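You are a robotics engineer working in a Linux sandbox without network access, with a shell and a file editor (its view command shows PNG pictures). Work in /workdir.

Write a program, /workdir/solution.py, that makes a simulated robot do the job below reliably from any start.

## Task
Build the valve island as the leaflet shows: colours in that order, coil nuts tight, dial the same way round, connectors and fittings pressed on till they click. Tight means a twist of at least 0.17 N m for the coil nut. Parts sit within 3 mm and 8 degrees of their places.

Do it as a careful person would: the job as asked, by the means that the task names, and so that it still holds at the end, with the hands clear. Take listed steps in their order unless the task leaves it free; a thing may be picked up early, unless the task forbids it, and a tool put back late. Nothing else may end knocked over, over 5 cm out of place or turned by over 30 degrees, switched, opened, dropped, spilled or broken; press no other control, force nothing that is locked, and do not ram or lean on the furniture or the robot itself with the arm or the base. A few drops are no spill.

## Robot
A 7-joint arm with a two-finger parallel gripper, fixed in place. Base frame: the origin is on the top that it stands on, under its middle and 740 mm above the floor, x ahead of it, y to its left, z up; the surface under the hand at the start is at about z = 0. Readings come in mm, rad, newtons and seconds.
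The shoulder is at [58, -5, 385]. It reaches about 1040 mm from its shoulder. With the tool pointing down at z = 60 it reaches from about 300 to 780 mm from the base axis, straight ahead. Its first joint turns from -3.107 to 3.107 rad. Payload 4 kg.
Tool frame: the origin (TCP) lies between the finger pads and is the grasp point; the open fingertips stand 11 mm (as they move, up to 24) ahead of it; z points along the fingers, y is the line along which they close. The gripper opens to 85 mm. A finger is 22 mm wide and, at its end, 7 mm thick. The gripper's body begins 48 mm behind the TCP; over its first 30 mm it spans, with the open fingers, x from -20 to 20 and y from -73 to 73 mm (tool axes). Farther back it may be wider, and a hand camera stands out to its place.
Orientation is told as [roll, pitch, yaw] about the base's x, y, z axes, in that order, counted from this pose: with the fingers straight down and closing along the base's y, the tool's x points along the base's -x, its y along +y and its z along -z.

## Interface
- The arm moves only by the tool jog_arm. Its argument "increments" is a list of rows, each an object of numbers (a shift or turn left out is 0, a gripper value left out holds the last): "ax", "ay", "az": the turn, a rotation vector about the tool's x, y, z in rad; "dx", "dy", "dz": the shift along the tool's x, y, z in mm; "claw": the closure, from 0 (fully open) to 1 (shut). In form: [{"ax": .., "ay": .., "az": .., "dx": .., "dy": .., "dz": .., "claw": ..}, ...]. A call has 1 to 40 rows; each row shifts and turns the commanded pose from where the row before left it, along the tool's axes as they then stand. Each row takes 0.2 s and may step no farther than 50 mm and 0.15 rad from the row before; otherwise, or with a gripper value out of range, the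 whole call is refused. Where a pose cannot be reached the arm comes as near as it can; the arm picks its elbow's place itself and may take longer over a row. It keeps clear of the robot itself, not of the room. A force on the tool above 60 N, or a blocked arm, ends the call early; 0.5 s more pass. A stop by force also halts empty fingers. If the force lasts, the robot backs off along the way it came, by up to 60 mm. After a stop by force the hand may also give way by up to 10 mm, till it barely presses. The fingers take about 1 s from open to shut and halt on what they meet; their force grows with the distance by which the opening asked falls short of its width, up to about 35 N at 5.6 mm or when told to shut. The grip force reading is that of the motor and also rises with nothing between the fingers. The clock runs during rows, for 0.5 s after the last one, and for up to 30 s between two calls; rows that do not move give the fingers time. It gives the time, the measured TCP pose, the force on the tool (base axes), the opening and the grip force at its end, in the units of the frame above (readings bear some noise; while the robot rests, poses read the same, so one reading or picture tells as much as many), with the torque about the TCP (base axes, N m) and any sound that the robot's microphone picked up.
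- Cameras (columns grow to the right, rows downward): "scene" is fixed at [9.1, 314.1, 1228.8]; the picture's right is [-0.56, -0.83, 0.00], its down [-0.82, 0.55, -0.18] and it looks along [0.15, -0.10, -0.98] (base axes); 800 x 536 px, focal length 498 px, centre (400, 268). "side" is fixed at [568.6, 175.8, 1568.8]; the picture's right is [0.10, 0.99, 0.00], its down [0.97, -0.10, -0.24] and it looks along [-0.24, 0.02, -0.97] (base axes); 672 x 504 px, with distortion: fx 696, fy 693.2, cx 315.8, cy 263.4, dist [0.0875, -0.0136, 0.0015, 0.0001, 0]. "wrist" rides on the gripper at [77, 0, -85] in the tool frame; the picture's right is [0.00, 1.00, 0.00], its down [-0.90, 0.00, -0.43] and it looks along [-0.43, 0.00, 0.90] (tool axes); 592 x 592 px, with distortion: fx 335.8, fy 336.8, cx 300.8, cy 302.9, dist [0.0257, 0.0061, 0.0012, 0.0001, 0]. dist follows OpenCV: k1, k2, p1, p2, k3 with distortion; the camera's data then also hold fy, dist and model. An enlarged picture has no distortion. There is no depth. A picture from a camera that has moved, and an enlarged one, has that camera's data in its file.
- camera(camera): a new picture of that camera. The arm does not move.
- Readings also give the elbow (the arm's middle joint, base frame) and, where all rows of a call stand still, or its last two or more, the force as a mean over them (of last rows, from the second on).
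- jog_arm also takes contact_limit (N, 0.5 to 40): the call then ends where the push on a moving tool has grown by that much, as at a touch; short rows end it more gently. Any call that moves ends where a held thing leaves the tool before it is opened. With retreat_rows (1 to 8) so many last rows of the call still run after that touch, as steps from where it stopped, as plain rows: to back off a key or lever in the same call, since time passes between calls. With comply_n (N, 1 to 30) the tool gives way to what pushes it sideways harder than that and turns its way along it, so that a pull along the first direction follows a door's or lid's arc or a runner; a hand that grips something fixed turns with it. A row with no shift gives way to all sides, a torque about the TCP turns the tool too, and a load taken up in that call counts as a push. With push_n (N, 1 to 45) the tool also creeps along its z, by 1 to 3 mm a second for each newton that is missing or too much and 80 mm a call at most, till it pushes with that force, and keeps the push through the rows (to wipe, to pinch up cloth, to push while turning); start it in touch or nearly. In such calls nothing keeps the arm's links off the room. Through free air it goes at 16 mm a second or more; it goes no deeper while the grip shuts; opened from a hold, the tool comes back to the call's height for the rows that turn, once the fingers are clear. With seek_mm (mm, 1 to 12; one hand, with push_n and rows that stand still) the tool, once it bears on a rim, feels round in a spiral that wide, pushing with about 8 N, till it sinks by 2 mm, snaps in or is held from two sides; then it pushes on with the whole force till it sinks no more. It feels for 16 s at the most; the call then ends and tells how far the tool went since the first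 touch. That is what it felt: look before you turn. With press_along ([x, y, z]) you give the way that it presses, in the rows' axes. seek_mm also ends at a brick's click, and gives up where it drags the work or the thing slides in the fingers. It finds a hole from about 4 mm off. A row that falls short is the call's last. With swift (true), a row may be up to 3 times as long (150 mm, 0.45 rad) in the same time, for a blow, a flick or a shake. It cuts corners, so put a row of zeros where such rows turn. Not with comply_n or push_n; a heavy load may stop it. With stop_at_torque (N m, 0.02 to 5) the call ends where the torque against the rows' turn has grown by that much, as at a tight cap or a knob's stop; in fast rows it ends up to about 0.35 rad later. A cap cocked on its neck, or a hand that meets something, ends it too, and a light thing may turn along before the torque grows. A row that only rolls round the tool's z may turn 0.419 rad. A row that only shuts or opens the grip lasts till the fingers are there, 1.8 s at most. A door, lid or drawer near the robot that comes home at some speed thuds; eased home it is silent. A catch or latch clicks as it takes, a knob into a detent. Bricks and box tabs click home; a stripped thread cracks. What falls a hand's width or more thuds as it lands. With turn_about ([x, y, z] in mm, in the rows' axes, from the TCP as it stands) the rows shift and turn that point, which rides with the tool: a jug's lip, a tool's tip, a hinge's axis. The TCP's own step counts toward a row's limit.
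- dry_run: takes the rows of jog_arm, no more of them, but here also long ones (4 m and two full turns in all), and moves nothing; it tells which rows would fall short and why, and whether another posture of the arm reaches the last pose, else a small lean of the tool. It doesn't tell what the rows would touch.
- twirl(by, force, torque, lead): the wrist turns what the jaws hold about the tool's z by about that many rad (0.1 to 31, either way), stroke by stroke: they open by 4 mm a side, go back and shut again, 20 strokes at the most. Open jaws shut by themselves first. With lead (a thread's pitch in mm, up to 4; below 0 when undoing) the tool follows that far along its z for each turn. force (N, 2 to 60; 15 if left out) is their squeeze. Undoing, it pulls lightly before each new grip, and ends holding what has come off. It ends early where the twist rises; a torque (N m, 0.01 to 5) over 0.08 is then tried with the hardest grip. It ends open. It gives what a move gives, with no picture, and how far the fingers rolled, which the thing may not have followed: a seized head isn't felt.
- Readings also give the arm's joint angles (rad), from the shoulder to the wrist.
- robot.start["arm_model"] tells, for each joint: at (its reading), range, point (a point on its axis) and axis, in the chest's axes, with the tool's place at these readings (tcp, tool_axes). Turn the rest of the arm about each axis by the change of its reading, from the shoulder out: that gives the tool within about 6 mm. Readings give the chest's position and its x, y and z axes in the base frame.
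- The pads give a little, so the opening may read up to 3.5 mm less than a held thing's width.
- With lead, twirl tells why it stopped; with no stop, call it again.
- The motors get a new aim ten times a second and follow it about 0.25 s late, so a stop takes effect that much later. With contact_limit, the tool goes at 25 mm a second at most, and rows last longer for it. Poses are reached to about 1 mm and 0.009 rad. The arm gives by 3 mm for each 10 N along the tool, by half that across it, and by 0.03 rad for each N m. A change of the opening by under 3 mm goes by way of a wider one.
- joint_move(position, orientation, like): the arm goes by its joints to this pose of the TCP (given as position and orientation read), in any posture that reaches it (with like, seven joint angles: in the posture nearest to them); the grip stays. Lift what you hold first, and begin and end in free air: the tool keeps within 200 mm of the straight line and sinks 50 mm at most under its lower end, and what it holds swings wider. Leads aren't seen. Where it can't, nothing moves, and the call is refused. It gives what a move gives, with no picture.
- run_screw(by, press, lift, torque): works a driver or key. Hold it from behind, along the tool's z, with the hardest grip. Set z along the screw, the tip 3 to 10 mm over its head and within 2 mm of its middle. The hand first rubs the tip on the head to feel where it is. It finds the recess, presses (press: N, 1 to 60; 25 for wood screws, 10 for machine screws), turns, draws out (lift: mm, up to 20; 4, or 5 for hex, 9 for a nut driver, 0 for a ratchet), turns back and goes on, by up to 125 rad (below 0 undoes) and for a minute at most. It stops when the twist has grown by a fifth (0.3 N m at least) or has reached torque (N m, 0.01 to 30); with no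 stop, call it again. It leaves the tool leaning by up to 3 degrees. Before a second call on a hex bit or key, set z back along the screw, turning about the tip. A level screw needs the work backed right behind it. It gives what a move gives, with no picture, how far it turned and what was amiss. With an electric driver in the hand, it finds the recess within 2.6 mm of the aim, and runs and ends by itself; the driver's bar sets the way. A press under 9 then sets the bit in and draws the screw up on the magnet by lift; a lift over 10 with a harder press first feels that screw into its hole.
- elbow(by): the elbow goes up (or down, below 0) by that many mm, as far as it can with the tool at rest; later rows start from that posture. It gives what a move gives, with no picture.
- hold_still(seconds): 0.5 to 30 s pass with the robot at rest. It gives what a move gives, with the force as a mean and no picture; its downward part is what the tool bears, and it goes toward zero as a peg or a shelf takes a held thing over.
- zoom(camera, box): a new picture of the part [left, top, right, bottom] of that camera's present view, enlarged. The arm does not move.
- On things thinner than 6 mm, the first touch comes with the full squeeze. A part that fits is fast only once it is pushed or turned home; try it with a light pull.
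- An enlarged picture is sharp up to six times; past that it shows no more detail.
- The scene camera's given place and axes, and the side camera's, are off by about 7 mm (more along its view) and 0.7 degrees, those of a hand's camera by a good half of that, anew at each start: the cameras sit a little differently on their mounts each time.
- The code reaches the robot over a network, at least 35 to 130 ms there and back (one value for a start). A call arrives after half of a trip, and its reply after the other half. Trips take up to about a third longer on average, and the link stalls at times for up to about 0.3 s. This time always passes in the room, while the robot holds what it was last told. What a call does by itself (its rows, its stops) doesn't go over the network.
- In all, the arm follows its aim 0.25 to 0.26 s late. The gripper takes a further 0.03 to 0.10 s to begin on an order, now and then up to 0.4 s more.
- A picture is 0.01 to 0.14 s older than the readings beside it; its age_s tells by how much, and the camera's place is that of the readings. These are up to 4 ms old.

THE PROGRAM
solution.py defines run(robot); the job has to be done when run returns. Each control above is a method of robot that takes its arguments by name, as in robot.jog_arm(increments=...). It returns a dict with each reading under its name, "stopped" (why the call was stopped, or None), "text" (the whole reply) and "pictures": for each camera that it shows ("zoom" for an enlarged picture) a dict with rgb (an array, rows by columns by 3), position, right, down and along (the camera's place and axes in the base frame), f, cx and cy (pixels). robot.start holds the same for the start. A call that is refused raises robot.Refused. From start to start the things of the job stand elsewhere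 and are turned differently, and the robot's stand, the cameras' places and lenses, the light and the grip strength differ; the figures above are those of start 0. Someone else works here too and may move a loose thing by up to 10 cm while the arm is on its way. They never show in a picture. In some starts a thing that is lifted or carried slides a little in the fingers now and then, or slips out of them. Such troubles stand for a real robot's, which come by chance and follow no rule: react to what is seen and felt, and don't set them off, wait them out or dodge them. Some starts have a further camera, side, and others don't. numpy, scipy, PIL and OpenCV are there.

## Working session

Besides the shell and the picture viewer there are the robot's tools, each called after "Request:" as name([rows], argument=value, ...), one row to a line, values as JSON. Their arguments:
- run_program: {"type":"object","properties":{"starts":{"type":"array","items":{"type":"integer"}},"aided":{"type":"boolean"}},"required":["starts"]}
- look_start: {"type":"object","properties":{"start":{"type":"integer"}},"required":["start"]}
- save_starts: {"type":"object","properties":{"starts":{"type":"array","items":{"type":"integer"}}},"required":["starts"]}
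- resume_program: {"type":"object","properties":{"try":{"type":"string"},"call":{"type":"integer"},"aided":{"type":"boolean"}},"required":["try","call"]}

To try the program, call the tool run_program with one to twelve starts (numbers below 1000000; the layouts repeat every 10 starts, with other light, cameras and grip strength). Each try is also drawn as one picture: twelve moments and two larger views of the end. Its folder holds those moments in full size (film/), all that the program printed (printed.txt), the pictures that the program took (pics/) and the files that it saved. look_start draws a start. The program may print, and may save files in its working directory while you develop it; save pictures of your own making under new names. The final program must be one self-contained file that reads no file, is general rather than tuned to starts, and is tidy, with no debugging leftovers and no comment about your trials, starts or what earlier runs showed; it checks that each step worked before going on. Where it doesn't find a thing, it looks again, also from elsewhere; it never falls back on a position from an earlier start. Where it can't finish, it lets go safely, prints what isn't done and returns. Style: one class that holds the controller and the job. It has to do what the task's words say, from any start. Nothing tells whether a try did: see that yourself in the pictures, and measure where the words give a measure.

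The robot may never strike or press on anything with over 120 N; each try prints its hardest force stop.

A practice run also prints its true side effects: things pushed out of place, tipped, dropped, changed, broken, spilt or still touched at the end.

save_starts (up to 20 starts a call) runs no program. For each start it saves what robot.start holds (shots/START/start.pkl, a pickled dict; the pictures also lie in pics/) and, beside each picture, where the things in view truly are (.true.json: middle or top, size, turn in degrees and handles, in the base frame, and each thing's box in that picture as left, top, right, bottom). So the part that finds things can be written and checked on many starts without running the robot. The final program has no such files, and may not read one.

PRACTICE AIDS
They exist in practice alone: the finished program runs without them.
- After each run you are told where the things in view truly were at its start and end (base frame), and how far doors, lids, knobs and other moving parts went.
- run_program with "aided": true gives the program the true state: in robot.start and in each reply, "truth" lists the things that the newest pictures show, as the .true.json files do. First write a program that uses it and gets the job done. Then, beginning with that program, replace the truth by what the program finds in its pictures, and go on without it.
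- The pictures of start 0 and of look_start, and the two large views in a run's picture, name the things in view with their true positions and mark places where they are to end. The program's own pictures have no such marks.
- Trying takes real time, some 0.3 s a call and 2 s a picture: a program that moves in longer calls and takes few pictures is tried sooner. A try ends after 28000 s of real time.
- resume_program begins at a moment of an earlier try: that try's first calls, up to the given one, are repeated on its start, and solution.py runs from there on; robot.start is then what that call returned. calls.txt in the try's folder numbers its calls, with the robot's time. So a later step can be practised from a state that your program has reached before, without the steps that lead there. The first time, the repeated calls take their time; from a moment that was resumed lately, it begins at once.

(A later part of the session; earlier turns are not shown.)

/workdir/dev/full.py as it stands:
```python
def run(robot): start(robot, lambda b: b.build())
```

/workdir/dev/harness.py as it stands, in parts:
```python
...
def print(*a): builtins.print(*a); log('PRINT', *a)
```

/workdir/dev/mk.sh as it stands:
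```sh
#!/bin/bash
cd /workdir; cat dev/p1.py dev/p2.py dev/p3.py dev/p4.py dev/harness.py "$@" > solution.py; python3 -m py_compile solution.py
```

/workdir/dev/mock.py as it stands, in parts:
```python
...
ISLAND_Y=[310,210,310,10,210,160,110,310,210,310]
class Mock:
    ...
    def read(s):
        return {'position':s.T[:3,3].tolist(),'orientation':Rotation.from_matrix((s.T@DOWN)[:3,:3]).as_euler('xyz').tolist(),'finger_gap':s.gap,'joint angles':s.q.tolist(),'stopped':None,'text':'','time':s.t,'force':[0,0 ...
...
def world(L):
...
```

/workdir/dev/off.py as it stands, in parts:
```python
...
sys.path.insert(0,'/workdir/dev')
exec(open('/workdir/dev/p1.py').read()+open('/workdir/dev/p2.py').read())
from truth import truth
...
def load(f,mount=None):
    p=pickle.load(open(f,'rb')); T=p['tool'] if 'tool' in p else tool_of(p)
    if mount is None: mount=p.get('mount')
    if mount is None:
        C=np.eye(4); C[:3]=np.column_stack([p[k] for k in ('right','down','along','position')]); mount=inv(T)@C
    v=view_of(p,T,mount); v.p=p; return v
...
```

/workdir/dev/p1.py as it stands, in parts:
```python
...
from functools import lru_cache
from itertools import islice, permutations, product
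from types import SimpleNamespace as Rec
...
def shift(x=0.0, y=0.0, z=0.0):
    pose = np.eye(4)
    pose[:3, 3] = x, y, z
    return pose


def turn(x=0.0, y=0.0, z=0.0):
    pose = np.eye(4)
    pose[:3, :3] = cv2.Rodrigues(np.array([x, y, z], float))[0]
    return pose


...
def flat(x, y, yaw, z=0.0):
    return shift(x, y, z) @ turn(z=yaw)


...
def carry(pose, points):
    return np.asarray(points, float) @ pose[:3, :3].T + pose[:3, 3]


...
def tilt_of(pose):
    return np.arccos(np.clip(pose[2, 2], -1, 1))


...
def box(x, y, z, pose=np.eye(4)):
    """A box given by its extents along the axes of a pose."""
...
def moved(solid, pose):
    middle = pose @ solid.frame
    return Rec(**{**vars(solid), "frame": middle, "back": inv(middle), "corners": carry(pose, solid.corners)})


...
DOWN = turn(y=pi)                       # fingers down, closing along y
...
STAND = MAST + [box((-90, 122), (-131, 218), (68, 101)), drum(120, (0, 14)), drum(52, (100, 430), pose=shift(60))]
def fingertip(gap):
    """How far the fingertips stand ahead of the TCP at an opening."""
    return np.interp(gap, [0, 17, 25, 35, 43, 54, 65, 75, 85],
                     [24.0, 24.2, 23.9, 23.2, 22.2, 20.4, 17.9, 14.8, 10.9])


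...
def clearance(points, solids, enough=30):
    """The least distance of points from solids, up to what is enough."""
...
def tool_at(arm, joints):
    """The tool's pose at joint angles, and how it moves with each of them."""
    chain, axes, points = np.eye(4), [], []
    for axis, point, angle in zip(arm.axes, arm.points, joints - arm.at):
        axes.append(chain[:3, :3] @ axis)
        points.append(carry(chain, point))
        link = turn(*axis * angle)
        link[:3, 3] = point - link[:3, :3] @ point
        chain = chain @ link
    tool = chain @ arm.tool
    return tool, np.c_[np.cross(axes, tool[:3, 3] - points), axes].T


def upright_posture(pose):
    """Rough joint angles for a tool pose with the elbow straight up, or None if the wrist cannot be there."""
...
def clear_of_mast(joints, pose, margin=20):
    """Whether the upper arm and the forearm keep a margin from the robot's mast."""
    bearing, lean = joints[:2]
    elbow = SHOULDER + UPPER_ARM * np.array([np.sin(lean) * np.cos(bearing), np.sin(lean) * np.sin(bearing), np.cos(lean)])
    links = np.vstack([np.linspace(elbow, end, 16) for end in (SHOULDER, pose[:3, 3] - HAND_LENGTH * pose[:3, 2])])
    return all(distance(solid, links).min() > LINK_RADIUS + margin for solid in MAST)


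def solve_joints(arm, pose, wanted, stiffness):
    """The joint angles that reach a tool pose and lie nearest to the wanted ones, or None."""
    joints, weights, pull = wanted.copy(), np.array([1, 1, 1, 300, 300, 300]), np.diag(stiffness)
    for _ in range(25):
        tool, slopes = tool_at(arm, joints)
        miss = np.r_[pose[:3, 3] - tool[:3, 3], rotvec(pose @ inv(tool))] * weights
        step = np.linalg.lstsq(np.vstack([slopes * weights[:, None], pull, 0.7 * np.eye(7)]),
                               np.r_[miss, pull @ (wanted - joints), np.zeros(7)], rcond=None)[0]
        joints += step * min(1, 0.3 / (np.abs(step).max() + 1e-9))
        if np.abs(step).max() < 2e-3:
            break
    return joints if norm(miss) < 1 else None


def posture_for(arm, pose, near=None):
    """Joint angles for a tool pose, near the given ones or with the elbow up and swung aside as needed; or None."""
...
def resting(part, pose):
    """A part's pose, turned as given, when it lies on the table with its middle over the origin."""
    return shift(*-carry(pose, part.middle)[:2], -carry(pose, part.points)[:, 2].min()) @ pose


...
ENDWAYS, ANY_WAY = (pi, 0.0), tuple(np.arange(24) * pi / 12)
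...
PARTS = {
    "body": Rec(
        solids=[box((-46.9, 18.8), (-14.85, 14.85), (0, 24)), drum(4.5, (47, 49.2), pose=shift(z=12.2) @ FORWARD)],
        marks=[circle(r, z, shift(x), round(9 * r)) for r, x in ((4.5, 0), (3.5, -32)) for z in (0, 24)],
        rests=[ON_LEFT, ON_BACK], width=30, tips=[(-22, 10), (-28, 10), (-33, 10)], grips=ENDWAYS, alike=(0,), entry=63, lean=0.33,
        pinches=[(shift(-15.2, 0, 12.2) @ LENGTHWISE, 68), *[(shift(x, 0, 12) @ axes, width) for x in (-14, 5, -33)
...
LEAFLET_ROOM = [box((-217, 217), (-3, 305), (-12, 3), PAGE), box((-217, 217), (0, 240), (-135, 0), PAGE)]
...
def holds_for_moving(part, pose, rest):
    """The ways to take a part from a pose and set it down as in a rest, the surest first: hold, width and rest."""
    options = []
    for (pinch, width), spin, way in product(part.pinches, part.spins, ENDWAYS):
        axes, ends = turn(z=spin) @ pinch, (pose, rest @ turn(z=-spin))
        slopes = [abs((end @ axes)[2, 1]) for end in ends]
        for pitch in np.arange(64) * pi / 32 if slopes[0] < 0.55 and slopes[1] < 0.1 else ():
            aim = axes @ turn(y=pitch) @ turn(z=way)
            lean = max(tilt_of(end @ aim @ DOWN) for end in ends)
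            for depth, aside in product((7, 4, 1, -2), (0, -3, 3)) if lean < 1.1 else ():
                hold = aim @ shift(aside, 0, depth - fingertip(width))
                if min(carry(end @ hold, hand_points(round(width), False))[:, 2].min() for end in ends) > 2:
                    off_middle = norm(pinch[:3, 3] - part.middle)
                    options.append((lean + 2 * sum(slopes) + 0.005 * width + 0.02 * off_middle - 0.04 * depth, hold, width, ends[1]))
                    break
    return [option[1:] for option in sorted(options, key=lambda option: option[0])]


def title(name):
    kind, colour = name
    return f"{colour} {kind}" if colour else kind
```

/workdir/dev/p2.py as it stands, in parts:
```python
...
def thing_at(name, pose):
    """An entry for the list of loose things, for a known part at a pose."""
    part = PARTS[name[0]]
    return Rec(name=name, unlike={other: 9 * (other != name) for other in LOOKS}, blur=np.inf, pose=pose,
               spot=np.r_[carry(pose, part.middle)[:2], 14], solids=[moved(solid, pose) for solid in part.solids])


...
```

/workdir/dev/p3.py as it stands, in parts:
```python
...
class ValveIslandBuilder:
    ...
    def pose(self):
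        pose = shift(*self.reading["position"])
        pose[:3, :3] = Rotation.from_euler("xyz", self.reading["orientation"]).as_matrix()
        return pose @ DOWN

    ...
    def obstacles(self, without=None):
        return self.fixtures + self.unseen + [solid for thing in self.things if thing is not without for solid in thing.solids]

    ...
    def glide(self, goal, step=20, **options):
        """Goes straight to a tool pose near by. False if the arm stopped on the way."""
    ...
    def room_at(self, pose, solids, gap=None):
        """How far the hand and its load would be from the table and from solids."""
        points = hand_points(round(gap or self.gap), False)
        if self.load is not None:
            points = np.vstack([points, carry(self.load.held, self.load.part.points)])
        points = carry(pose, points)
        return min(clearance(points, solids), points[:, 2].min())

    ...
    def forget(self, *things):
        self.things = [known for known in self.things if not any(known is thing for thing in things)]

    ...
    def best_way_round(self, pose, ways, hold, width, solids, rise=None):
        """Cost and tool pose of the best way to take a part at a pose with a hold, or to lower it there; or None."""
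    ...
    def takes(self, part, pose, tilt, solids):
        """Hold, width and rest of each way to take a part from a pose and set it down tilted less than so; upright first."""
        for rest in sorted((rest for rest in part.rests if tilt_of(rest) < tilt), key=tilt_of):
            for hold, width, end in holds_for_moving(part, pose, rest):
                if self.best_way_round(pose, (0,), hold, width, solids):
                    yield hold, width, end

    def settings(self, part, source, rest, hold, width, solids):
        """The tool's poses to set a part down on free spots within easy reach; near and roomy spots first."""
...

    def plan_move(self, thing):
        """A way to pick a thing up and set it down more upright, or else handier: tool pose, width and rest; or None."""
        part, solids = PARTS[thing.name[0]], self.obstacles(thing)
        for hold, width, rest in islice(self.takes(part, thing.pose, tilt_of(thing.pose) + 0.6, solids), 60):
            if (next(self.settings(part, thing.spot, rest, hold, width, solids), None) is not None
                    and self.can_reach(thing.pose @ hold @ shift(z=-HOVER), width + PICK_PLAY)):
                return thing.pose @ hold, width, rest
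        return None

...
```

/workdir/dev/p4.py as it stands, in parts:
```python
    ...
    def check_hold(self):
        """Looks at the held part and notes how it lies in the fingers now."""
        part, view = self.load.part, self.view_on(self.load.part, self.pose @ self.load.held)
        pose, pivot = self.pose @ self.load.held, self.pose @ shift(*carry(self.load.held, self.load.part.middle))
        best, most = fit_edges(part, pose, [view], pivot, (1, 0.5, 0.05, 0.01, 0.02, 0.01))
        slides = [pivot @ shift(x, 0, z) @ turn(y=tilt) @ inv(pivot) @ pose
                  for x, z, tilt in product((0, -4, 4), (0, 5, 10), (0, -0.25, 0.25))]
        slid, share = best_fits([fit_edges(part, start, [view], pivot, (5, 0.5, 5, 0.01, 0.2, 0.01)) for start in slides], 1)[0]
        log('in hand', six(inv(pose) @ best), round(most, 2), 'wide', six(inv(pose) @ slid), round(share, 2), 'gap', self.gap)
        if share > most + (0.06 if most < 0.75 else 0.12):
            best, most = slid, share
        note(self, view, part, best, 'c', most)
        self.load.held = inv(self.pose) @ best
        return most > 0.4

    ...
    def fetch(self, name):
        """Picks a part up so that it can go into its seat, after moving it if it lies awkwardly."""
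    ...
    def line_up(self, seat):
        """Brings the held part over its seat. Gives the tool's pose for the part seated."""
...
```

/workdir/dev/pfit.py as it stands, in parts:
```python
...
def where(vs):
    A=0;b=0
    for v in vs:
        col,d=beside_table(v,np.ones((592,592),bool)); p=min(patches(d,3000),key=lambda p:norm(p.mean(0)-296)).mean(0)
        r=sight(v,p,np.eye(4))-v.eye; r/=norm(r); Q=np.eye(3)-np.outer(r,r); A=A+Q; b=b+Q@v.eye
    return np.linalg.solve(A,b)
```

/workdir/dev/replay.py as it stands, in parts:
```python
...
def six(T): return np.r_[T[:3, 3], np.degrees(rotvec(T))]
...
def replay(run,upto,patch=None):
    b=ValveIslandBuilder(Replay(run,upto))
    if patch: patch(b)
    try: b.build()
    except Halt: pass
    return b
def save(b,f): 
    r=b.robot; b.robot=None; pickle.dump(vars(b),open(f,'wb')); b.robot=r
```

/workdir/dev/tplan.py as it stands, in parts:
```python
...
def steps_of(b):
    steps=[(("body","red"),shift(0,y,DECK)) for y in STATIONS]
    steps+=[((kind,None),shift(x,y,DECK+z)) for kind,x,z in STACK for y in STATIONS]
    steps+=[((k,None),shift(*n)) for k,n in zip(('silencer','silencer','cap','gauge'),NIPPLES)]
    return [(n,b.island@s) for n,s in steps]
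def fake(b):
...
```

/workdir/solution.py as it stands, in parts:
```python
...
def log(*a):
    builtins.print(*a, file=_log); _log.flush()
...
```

```bash
cd /workdir; cat > /tmp/r57.py <<'E'
exec(open('/workdir/dev/replay.py').read())
def patch(b):
    tr=b.travel
    def travel(goal):
        try: tr(goal)
        except RuntimeError as e:
            print('TRAVEL',e,b.robot.n,six(goal@DOWN),posture_for(b.arm,goal)); b.goal=goal; save(b,'/tmp/b57.pk')
            print([(t.name,t.spot[:2].round().tolist(),t.solids[0].half[:2].round().tolist()) for t in b.things if norm(t.spot[:2]-(340,320))<160])
            print(b.room_at(b.pose,b.obstacles()),b.room_at(goal,b.obstacles())); raise Halt
    b.travel=travel
b=replay('024_start57',275,patch)
E
time VER=_024 python3 /tmp/r57.py
```

```text
TRAVEL the arm was stopped on its way 196 [278.37 202.58 151.    -3.96   0.   179.94] [ 0.81  0.47  0.04  2.36  0.04  0.28 -0.81]Traceback (most recent call last):
  File "/tmp/r57.py", line 5, in travel
    try: tr(goal)
         ~~^^^^^^
  File "<string>", line 931, in travel
  File "<string>", line 944, in swing_to
RuntimeError: the arm was stopped on its way

During handling of the above exception, another exception occurred:

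Traceback (most recent call last):
  File "<string>", line 1520, in build
  File "<string>", line 1498, in mount_part
  File "<string>", line 1478, in install
  File "<string>", line 1395, in line_up
  File "/tmp/r57.py", line 7, in travel
    print('TRAVEL',e,b.robot.n,six(goal@DOWN),posture_for(b.arm,goal)); b.goal=goal; save(b,'/tmp/b57.pk')
                                                                                     ~~~~^^^^^^^^^^^^^^^^^
  File "<string>", line 47, in save
AttributeError: Can't get local object 'patch.<locals>.travel'

During handling of the above exception, another exception occurred:

Traceback (most recent call last):
  File "/tmp/r57.py", line 11, in <module>
    b=replay('024_start57',275,patch)
  File "<string>", line 43, in replay
  File "<string>", line 1523, in build
AttributeError: 'NoneType' object has no attribute 'Refused'

real	0m22.621s
user	0m23.623s
sys	0m0.319s
```

```bash
cd /workdir && sed -i "s/    r=b.robot; b.robot=None; pickle.dump(vars(b),open(f,'wb')); b.robot=r/    pickle.dump({k:v for k,v in vars(b).items() if k!='robot' and not callable(v)},open(f,'wb'))/" dev/replay.py && python3 - <<'E'
p=open('/tmp/r57.py').read()
p=p.replace("    b.travel=travel\n","""    b.travel=travel
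    sw=b.swing_to
    def swing(pose,j):
        try: sw(pose,j)
        except RuntimeError as e:
            if 'stopped' not in str(e): raise
    b.swing_to=swing
""").replace("            print('TRAVEL'","            if 'slipped' in str(e): raise\n            print('TRAVEL'")
open('/tmp/r57.py','w').write(p)
E
time VER=_024 python3 /tmp/r57.py
```

```text
coil: it slipped out of the fingers
TRAVEL there is no free way for the arm 273 [296.57 309.3  154.1    0.     0.18 179.62] None
[(('connector', None), [418.0, 267.0], [16.0, 12.0])]
30 18.0
real	0m39.587s
user	0m40.849s
sys	0m0.420s
```

```bash
cd /workdir && cat > /tmp/r57b.py <<'E'
exec(open('/workdir/dev/replay.py').read())
d=pickle.load(open('/tmp/b57.pk','rb')); arm,pose=d['arm'],d['goal']
up=upright_posture(pose); print(up, arm.range.T)
for swing in (0,0.3,0.6,0.9):
    st=[2 if swing else 0.6,0.2,1.2,0.2,1,0.2,0.4]
    j=solve_joints(arm,pose,up-swing*np.array([1,0,1,0,0,0,0]),st); print(swing,j, j is not None and clear_of_mast(j,pose,32))
print(np.linalg.det(pose[:3,:3]), pose[:3,:3]@pose[:3,:3].T-np.eye(3))
tool,_=tool_at(arm,up); print(six(inv(pose)@tool))
E
python3 /tmp/r57b.py
```

```text
[ 0.92  0.59  0.    2.03  0.    0.53 -0.93] [[-3.05 -2.2  -3.05  0.03 -3.05 -2.04 -3.05]
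 [ 3.05  2.2   3.05  2.53  3.05  2.04  3.05]]
0 None False
0.3 [ 0.73  0.61 -0.26  2.02  0.29  0.55 -1.2 ] True
0.6 [ 0.54  0.66 -0.54  2.02  0.58  0.62 -1.48] True
0.9 [ 0.36  0.77 -0.83  2.01  0.86  0.75 -1.73] True
1.0000000000000004 [[ 0. -0.  0.]
 [-0.  0. -0.]
 [ 0. -0. -0.]]
[-1.01 -1.02  0.19  0.04 -0.06  0.01]
```

```bash
cd /workdir && python3 - <<'E'
p=open('dev/p1.py').read()
p=p.replace("""        if np.abs(step).max() < 2e-3:
            break
    return joints if norm(miss) < 1 else None""","""        if np.abs(step).max() < 2e-3 and norm(miss) < 1:
            break
    return joints if norm(miss) < 1 else None""")
open('dev/p1.py','w').write(p)
E
cat > dev/tfall.py <<'E'
import sys,os
args=sys.argv[1:]; sys.argv=sys.argv[:1]; __name__='x'
exec(open('/workdir/dev/tplan.py').read())
def case(seed):
    rng=np.random.default_rng(seed)
    L=rng.integers(10); b=world(L); fake(b); b.glide(shift(z=50)@b.aim); y=ISLAND_Y[L]
    b.walls=[box((far,far+400),(-1500,1500),(-20,1500),turn(z=a)) for a,far in ((0,720),(pi/2,y+545),(pi,104),(-pi/2,822-y))]
    b.things=[t for t in b.things if t.spot[0]>-50]
    steps=steps_of(b); k=rng.integers(20); name,seat=steps[k]; part=PARTS[name[0]]
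    src=None
    for nm,s in steps[:k+1]:
        own=[t for t in b.things if t.name==nm]
        src=min(own,key=lambda t:norm(t.spot-s[:3,3])) if own else None
        if src: b.forget(src)
    if src is None: return None
    for nm,s in steps[:k]: b.mounted+=[moved(x,s) for x in PARTS[nm[0]].solids]
    b.steps=steps[k:]; src=src.spot
    rest=part.rests[rng.integers(len(part.rests))]; R=turn(z=rng.random()*7)@rest; pts=carry(R,part.points)
    solids=[s for s in b.obstacles()]
    room=lambda p:clearance(pts+[p[0],p[1],0],solids,5)
    way=seat[:3,3]-src; way[2]=0; go=min(max(0,rng.uniform(-2,2.5))*110,norm(way))
    p=src+way/norm(way)*go
    if room(p)<1:
        if clearance(pts+[p[0],p[1],0],b.mounted,5)<1 and rng.random()<0.35: return 'island',name,p
        for _ in range(200):
            p=p+np.r_[rng.normal(0,10,2),0]
            if room(p)>=1: break
    d=85*np.exp(rng.normal(0,0.6))*(0.6 if name[0] in('body','coil') else 1); a=rng.random()*7; v=np.array([np.cos(a),np.sin(a),0])*3
    while d>0:
        d-=3
        if room(p+v)<0.5:
            d*=0.3; a=rng.random()*7; v=np.array([np.cos(a),np.sin(a),0])*3
        else: p=p+v
    pose=shift(p[0],p[1])@R; b.things.append(thing_at(name,pose)); b.survey=lambda o=0:None; b.L=L
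    b.where={k:round(clearance(carry(pose,part.points),s,99)) for k,s in dict(stand=STAND,leaf=b.leaflet,wall=b.walls,isl=b.mounted,things=[s for t in b.things[:-1] for s in t.solids]).items()}
    return b,name,seat,pose
def test(seed):
    c=case(seed)
    if c is None: return
    if c[0]=='island': print(seed,'ISLAND',c[1][0],flush=True); return
    b,name,seat,pose=c; t0=time.process_time()
    if min(b.where.values())>75 and not os.environ.get('ALL'): print(seed,'open',flush=True); return
    try: b.fetch(name); b.line_up(seat); r='ok'
    except RuntimeError as e: r='FAIL '+str(e)
    print(seed,r,name[0],'L',b.L,pose[:2,3].round(),f'tilt {tilt_of(pose):.1f}',{k:v for k,v in b.where.items() if v<60},f'{b.msg.count("[")//2} picks {time.process_time()-t0:.0f}s',b.msg if os.environ.get('MSG') else '',flush=True)
if args:
    for seed in (range(*map(int,args[0].split(':'))) if ':' in args[0] else map(int,args)): test(seed)
E
export OMP_NUM_THREADS=1 OPENBLAS_NUM_THREADS=1; (timeout 550 python3 dev/tfall.py 0:150 > /tmp/f0.txt 2>&1 &); timeout 550 python3 dev/tfall.py 150:300 > /tmp/f1.txt 2>&1; sleep 5; cat /tmp/f0.txt /tmp/f1.txt | awk '{print $2}' | sort | uniq -c; grep -h FAIL /tmp/f0.txt /tmp/f1.txt | cut -c1-150
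```

```text
      8 FAIL
     28 ISLAND
    194 ok
     69 open
7 FAIL the hand cannot get at it connector L 9 [206. 152.] tilt 1.6 {'isl': 1} 0 picks 1s 
77 FAIL the hand cannot get at it connector L 0 [ -64. -138.] tilt 1.6 {'stand': 10, 'wall': 39} 0 picks 0s 
82 FAIL the hand cannot get at it gauge L 7 [218. -28.] tilt 1.6 {'isl': 1} 0 picks 2s 
86 FAIL the hand cannot get at it connector L 9 [214. 100.] tilt 1.0 {'isl': 4} 0 picks 1s 
138 FAIL the hand cannot get at it nut L 6 [ 224. -127.] tilt 3.1 {'isl': 1} 0 picks 2s 
226 FAIL the hand cannot get at it connector L 8 [185.  19.] tilt 3.1 {'stand': 53, 'isl': 28} 0 picks 0s 
257 FAIL the hand cannot get at it connector L 7 [389.  63.] tilt 1.6 {'isl': 40, 'things': 1} 0 picks 1s 
298 FAIL the hand cannot get at it nut L 4 [235. -31.] tilt 1.6 {'isl': 1} 0 picks 1s 
```

```bash
cd /workdir; python3 - <<'E'
import re,glob,ast,numpy as np
for f in sorted(glob.glob('/workdir/runs/0(18|23|24)*/log.txt'))+sorted(sum([glob.glob(f'/workdir/runs/{r}_*/log.txt') for r in ('018','023','024')],[])):
    R=[(int(m[1]),m[2],float(m[3]),np.array(ast.literal_eval(m[4])),float(m[5]),float(m[6]),m[7]) for m in re.finditer(r'^   (\d+) (\w+) \d+ .*? t (\S+) (\[.*?\]) \[.*?\] F \[.*?\] T \[.*?\] gap (\S+) (\S+) q \[.*?\](.*)$',open(f).read(),re.M)]
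    grip=None
    for i,r in enumerate(R):
        if r[5]>15 and r[4]>8 and (grip is None) : grip=r
        if 'left the' in r[6] and grip: print(f.split('/')[3],r[0],'since grip %.1f..%.1f s'%(R[i-1][2]-grip[2],r[2]-grip[2]),'from',grip[3].round(),'prev',R[i-1][3].round(),R[i-1][4],'now',r[3].round()); grip=None
        if r[5]<1 and r[4]>20 and r[1]=='jog_arm' and (i and r[4]>R[i-1][4]+3): grip=None
E
```

```text
018_start40 130 since grip 1.6..2.5 s from [517. 467.  33.] prev [515. 469.  94.] 0.0 now [515. 469.  93.]
018_start41 490 since grip 281.4..282.8 s from [ 376. -323.   30.] prev [302.  48. 127.] 24.1 now [302.  47. 155.]
018_start42 358 since grip 0.0..2.1 s from [ 251. -146.   28.] prev [ 251. -146.   28.] 23.5 now [ 254. -146.   87.]
018_start43 434 since grip 291.6..293.0 s from [ 421. -222.   29.] prev [302.   9. 126.] 24.0 now [302.   9. 150.]
018_start44 257 since grip 1.8..2.9 s from [326. 328.  34.] prev [326. 328.  94.] 27.6 now [328. 330. 103.]
018_start44 312 since grip 3.2..5.7 s from [135. 476.  34.] prev [136. 475. 171.] 27.9 now [223. 403. 168.]
018_start45 183 since grip 5.8..6.8 s from [103. 523.  34.] prev [279. 160. 170.] 0.0 now [279. 160. 170.]
018_start45 262 since grip 1.6..2.6 s from [370. 404.  34.] prev [370. 406.  94.] 21.3 now [372. 407. 103.]
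018_start45 346 since grip 1.8..2.7 s from [449. 248.  33.] prev [444. 254.  94.] 0.0 now [444. 254.  93.]
018_start45 393 since grip 6.6..7.6 s from [  8. 354.  34.] prev [241. 213. 162.] 0.0 now [241. 213. 162.]
018_start45 467 since grip 0.0..1.9 s from [238. 378.  33.] prev [238. 378.  33.] 28.0 now [238. 378.  94.]
018_start45 669 since grip 271.2..272.5 s from [ 388. -392.   30.] prev [302.  -2. 127.] 23.5 now [304.  -2. 148.]
018_start47 428 since grip 330.1..331.7 s from [ 190. -335.   26.] prev [302. 310. 121.] 23.1 now [302. 310. 148.]
018_start48 219 since grip 1.8..2.7 s from [177. 293.  34.] prev [177. 293.  94.] 0.3 now [177. 293.  94.]
018_start48 432 since grip 1.8..2.7 s from [ 452. -377.   27.] prev [ 452. -377.   87.] 0.2 now [ 452. -377.   86.]
024_start51 145 since grip 1.6..2.7 s from [270. 655.  34.] prev [270. 658.  95.] 28.8 now [266. 645.  71.]
024_start51 851 since grip 1.5..2.5 s from [ 381. -269.   31.] prev [ 381. -268.   90.] 9.0 now [ 382. -268.   90.]
024_start51 945 since grip 3.1..6.1 s from [ 469. -436.   31.] prev [ 472. -434.  210.] 22.0 now [ 498. -106.  217.]
024_start57 252 since grip 3.3..6.4 s from [426. 335.  34.] prev [428. 334. 170.] 28.0 now [355. 326. 170.]
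```

```bash
cd /workdir && python3 - <<'E'
p=open('dev/p1.py').read()
new='''def holds_askew(part, pose):
    """Holds that meet a part's faces at a slant or by their edge. They serve to pull it out of a corner as it lies."""
    options, rest = [], resting(part, pose)
    for (pinch, width), spin, about_x, about_z in product(part.pinches, part.spins[::2], *[(0, -0.25, 0.25, -0.45, 0.45)] * 2):
        axes, skew = turn(z=spin) @ pinch @ turn(x=about_x, z=about_z), np.hypot(about_x, about_z)
        if skew > 0.5 or abs((pose @ axes)[2, 1]) > 0.55 or (about_z and len(part.spins) > 1):
            continue
        for pitch, way in product(np.arange(32) * pi / 16, ENDWAYS):
            aim = axes @ turn(y=pitch) @ turn(z=way)
            lean = tilt_of(pose @ aim @ DOWN)
            for depth, aside in product((5, -1), (0, -7, 7)) if lean < 1.1 else ():
                cost = 0.5 * lean + 2 * skew + 0.005 * width + 0.05 * abs(aside) - 0.05 * depth
                options.append((cost, aim @ shift(aside, 0, depth - fingertip(width)), width + 9 * skew, rest))
    return [option[1:] for option in sorted(options, key=lambda option: option[0])]


def title(name):'''
p=p.replace('def title(name):',new)
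open('dev/p1.py','w').write(p)
p=open('dev/p3.py').read()
old=p[p.index("    def plan_move(self, thing):"):p.index("            if (next(self.settings(part, thing.spot")]
new='''    def plan_move(self, thing):
        """A way to pick a thing up and set it down more upright, or else handier: tool pose, width and rest; or None."""
        part, solids = PARTS[thing.name[0]], self.obstacles(thing)
        square = self.takes(part, thing.pose, tilt_of(thing.pose) + 0.6, solids)
        askew = (option for option in holds_askew(part, thing.pose) if self.best_way_round(thing.pose, (0,), *option[:2], solids))
        for hold, width, rest in chain(islice(square, 60), islice(askew, 60)):
'''
p=p.replace(old,new)
open('dev/p3.py','w').write(p)
E
sed -i 's/^from itertools import islice, permutations, product/from itertools import chain, islice, permutations, product/; s/    chain, axes, points = np.eye(4), \[\], \[\]/    links, axes, points = np.eye(4), [], []/; s/axes.append(chain\[/axes.append(links[/; s/points.append(carry(chain, point))/points.append(carry(links, point))/; s/        chain = chain @ link/        links = links @ link/; s/    tool = chain @ arm.tool/    tool = links @ arm.tool/' dev/p1.py
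sed -i 's/    return \[option\[1:\] for option in sorted(options, key=lambda option: option\[0\])\]$/    yield from (option[1:] for option in sorted(options, key=lambda option: option[0]))/' dev/p1.py
export OMP_NUM_THREADS=1 OPENBLAS_NUM_THREADS=1; MSG=1 python3 dev/tfall.py 7 77 82 86 138 226 257 298
```

```text
7 ok connector L 9 [206. 152.] tilt 1.6 {'isl': 1} 3 picks 4s  [1.57>1.57 lean 0.20 w28 at [214. 142.]] [1.57>0.00 lean 0.59 w22 at [ 485. -167.]] [0.00>0.00 lean 0.00 w22 at [ 539. -200.]]
77 ok connector L 0 [ -64. -138.] tilt 1.6 {'stand': 10, 'wall': 39} 3 picks 4s  [1.57>1.57 lean 0.46 w28 at [ -50. -141.]] [1.57>0.00 lean 0.79 w30 at [ 156. -340.]] [0.00>0.00 lean 0.00 w22 at [ 172. -382.]]
82 ok gauge L 7 [218. -28.] tilt 1.6 {'isl': 1} 3 picks 4s  [1.57>1.57 lean 0.26 w29 at [219. -14.]] [1.57>0.00 lean 0.79 w38 at [ 395. -141.]] [0.00>0.00 lean 0.04 w38 at [ 411. -192.]]
86 ok connector L 9 [214. 100.] tilt 1.0 {'isl': 4} 3 picks 3s  [1.00>1.00 lean 0.68 w26 at [219. 112.]] [1.00>0.00 lean 0.41 w22 at [ 507. -191.]] [0.00>0.00 lean 0.00 w22 at [ 466. -169.]]
138 ok nut L 6 [ 224. -127.] tilt 3.1 {'isl': 1} 4 picks 7s  [3.14>3.14 lean 0.20 w24 at [ 224. -127.]] [3.14>1.57 lean 0.79 w24 at [ 219. -410.]] [1.57>0.00 lean 0.79 w24 at [ 234. -447.]] [0.00>0.00 lean 0.00 w24 at [ 219. -410.]]
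226 ok connector L 8 [185.  19.] tilt 3.1 {'stand': 53, 'isl': 28} 4 picks 4s  [3.14>3.14 lean 0.39 w24 at [189.  21.]] [3.14>1.57 lean 0.79 w30 at [253. 387.]] [1.57>0.00 lean 0.69 w30 at [219. 410.]] [0.00>0.00 lean 0.00 w22 at [234. 448.]]
257 ok connector L 7 [389.  63.] tilt 1.6 {'isl': 40, 'things': 1} 3 picks 3s  [1.57>1.57 lean 0.20 w30 at [400.  56.]] [1.57>0.00 lean 0.59 w30 at [ 430. -149.]] [0.00>0.00 lean 0.00 w22 at [ 361. -199.]]
298 ok nut L 4 [235. -31.] tilt 1.6 {'isl': 1} 3 picks 8s  [1.57>1.57 lean 0.52 w26 at [228. -31.]] [1.57>0.00 lean 0.79 w24 at [ 367. -316.]] [0.00>0.00 lean 0.00 w24 at [ 394. -344.]]
```

```bash
cd /workdir && python3 - <<'E'
p=open('dev/p3.py').read()
p=p.replace("""        askew = (option for option in holds_askew(part, thing.pose) if self.best_way_round(thing.pose, (0,), *option[:2], solids))
""","""        askew = ((hold, width, rest) for hold, width, rest in holds_askew(part, thing.pose)
                 if self.best_way_round(thing.pose, (0,), hold, width, thing.solids + solids))
""")
open('dev/p3.py','w').write(p)
p=open('dev/p4.py').read()
p=p.replace("""        self.load.held = inv(self.pose) @ best
        return most > 0.4""","""        if most > 0.4:
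            self.load.held = inv(self.pose) @ best
        return most > 0.4""")
open('dev/p4.py','w').write(p)
E
cat > /tmp/c51.py <<'E'
import sys; sys.argv=sys.argv[:1]
exec(open('/workdir/dev/tfall.py').read())
b=world(1); fake(b); b.glide(shift(z=50)@b.aim); steps=steps_of(b)
b.leaflet=[moved(s,flat(495,54.69,np.radians(2.65))) for s in LEAFLET_ROOM]
b.walls=[box((far,far+400),(-1500,1500),(-20,1500),turn(z=a)) for a,far in ((0,723),(-pi/2,615))]
for nm,s in steps[:14]: b.mounted+=[moved(x,s) for x in PARTS[nm[0]].solids]
b.steps=steps[14:]; name=('connector',None)
b.things=[thing_at(name,shift(644.9,-197.4,10.9)@turn(*np.radians([-15.74,89,15.74])))]
t0=time.process_time(); b.fetch(name); print(b.msg,time.process_time()-t0)
E
export OMP_NUM_THREADS=1 OPENBLAS_NUM_THREADS=1; python3 /tmp/c51.py; python3 dev/tfall.py 7 77 82 86 138 226 257 298 | cut -c1-100;  (timeout 480 python3 dev/tfall.py 300:480 > /tmp/f0.txt 2>&1 &); timeout 480 python3 dev/tfall.py 500:680 > /tmp/f1.txt 2>&1; sleep 5; cat /tmp/f0.txt /tmp/f1.txt | awk '{print $2}' | sort | uniq -c; grep -h FAIL /tmp/f0.txt /tmp/f1.txt | cut -c1-150
```

```text
 [1.57>1.57 lean 0.32 w28 at [ 657. -193.]] [1.57>0.00 lean 0.79 w22 at [ 473. -286.]] [0.00>0.00 lean 0.08 w22 at [ 428. -306.]] 3.5323057980000003
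7 ok connector L 9 [206. 152.] tilt 1.6 {'isl': 1} 3 picks 4s 
77 ok connector L 0 [ -64. -138.] tilt 1.6 {'stand': 10, 'wall': 39} 3 picks 4s 
82 ok gauge L 7 [218. -28.] tilt 1.6 {'isl': 1} 3 picks 5s 
86 ok connector L 9 [214. 100.] tilt 1.0 {'isl': 4} 3 picks 3s 
138 ok nut L 6 [ 224. -127.] tilt 3.1 {'isl': 1} 4 picks 7s 
226 ok connector L 8 [185.  19.] tilt 3.1 {'stand': 53, 'isl': 28} 4 picks 5s 
257 ok connector L 7 [389.  63.] tilt 1.6 {'isl': 40, 'things': 1} 3 picks 3s 
298 ok nut L 4 [235. -31.] tilt 1.6 {'isl': 1} 3 picks 10s 
      1 FAIL
     34 ISLAND
    249 ok
     76 open
580 FAIL the hand cannot get at it body L 2 [276. 246.] tilt 1.6 {'isl': -18} 0 picks 12s 
```

```bash
cd /workdir && dev/mk.sh dev/full.py && for i in 1 2 3 4; do cp dev/p$i.py dev/p${i}_026.py; done
```

```text
(no output)
```

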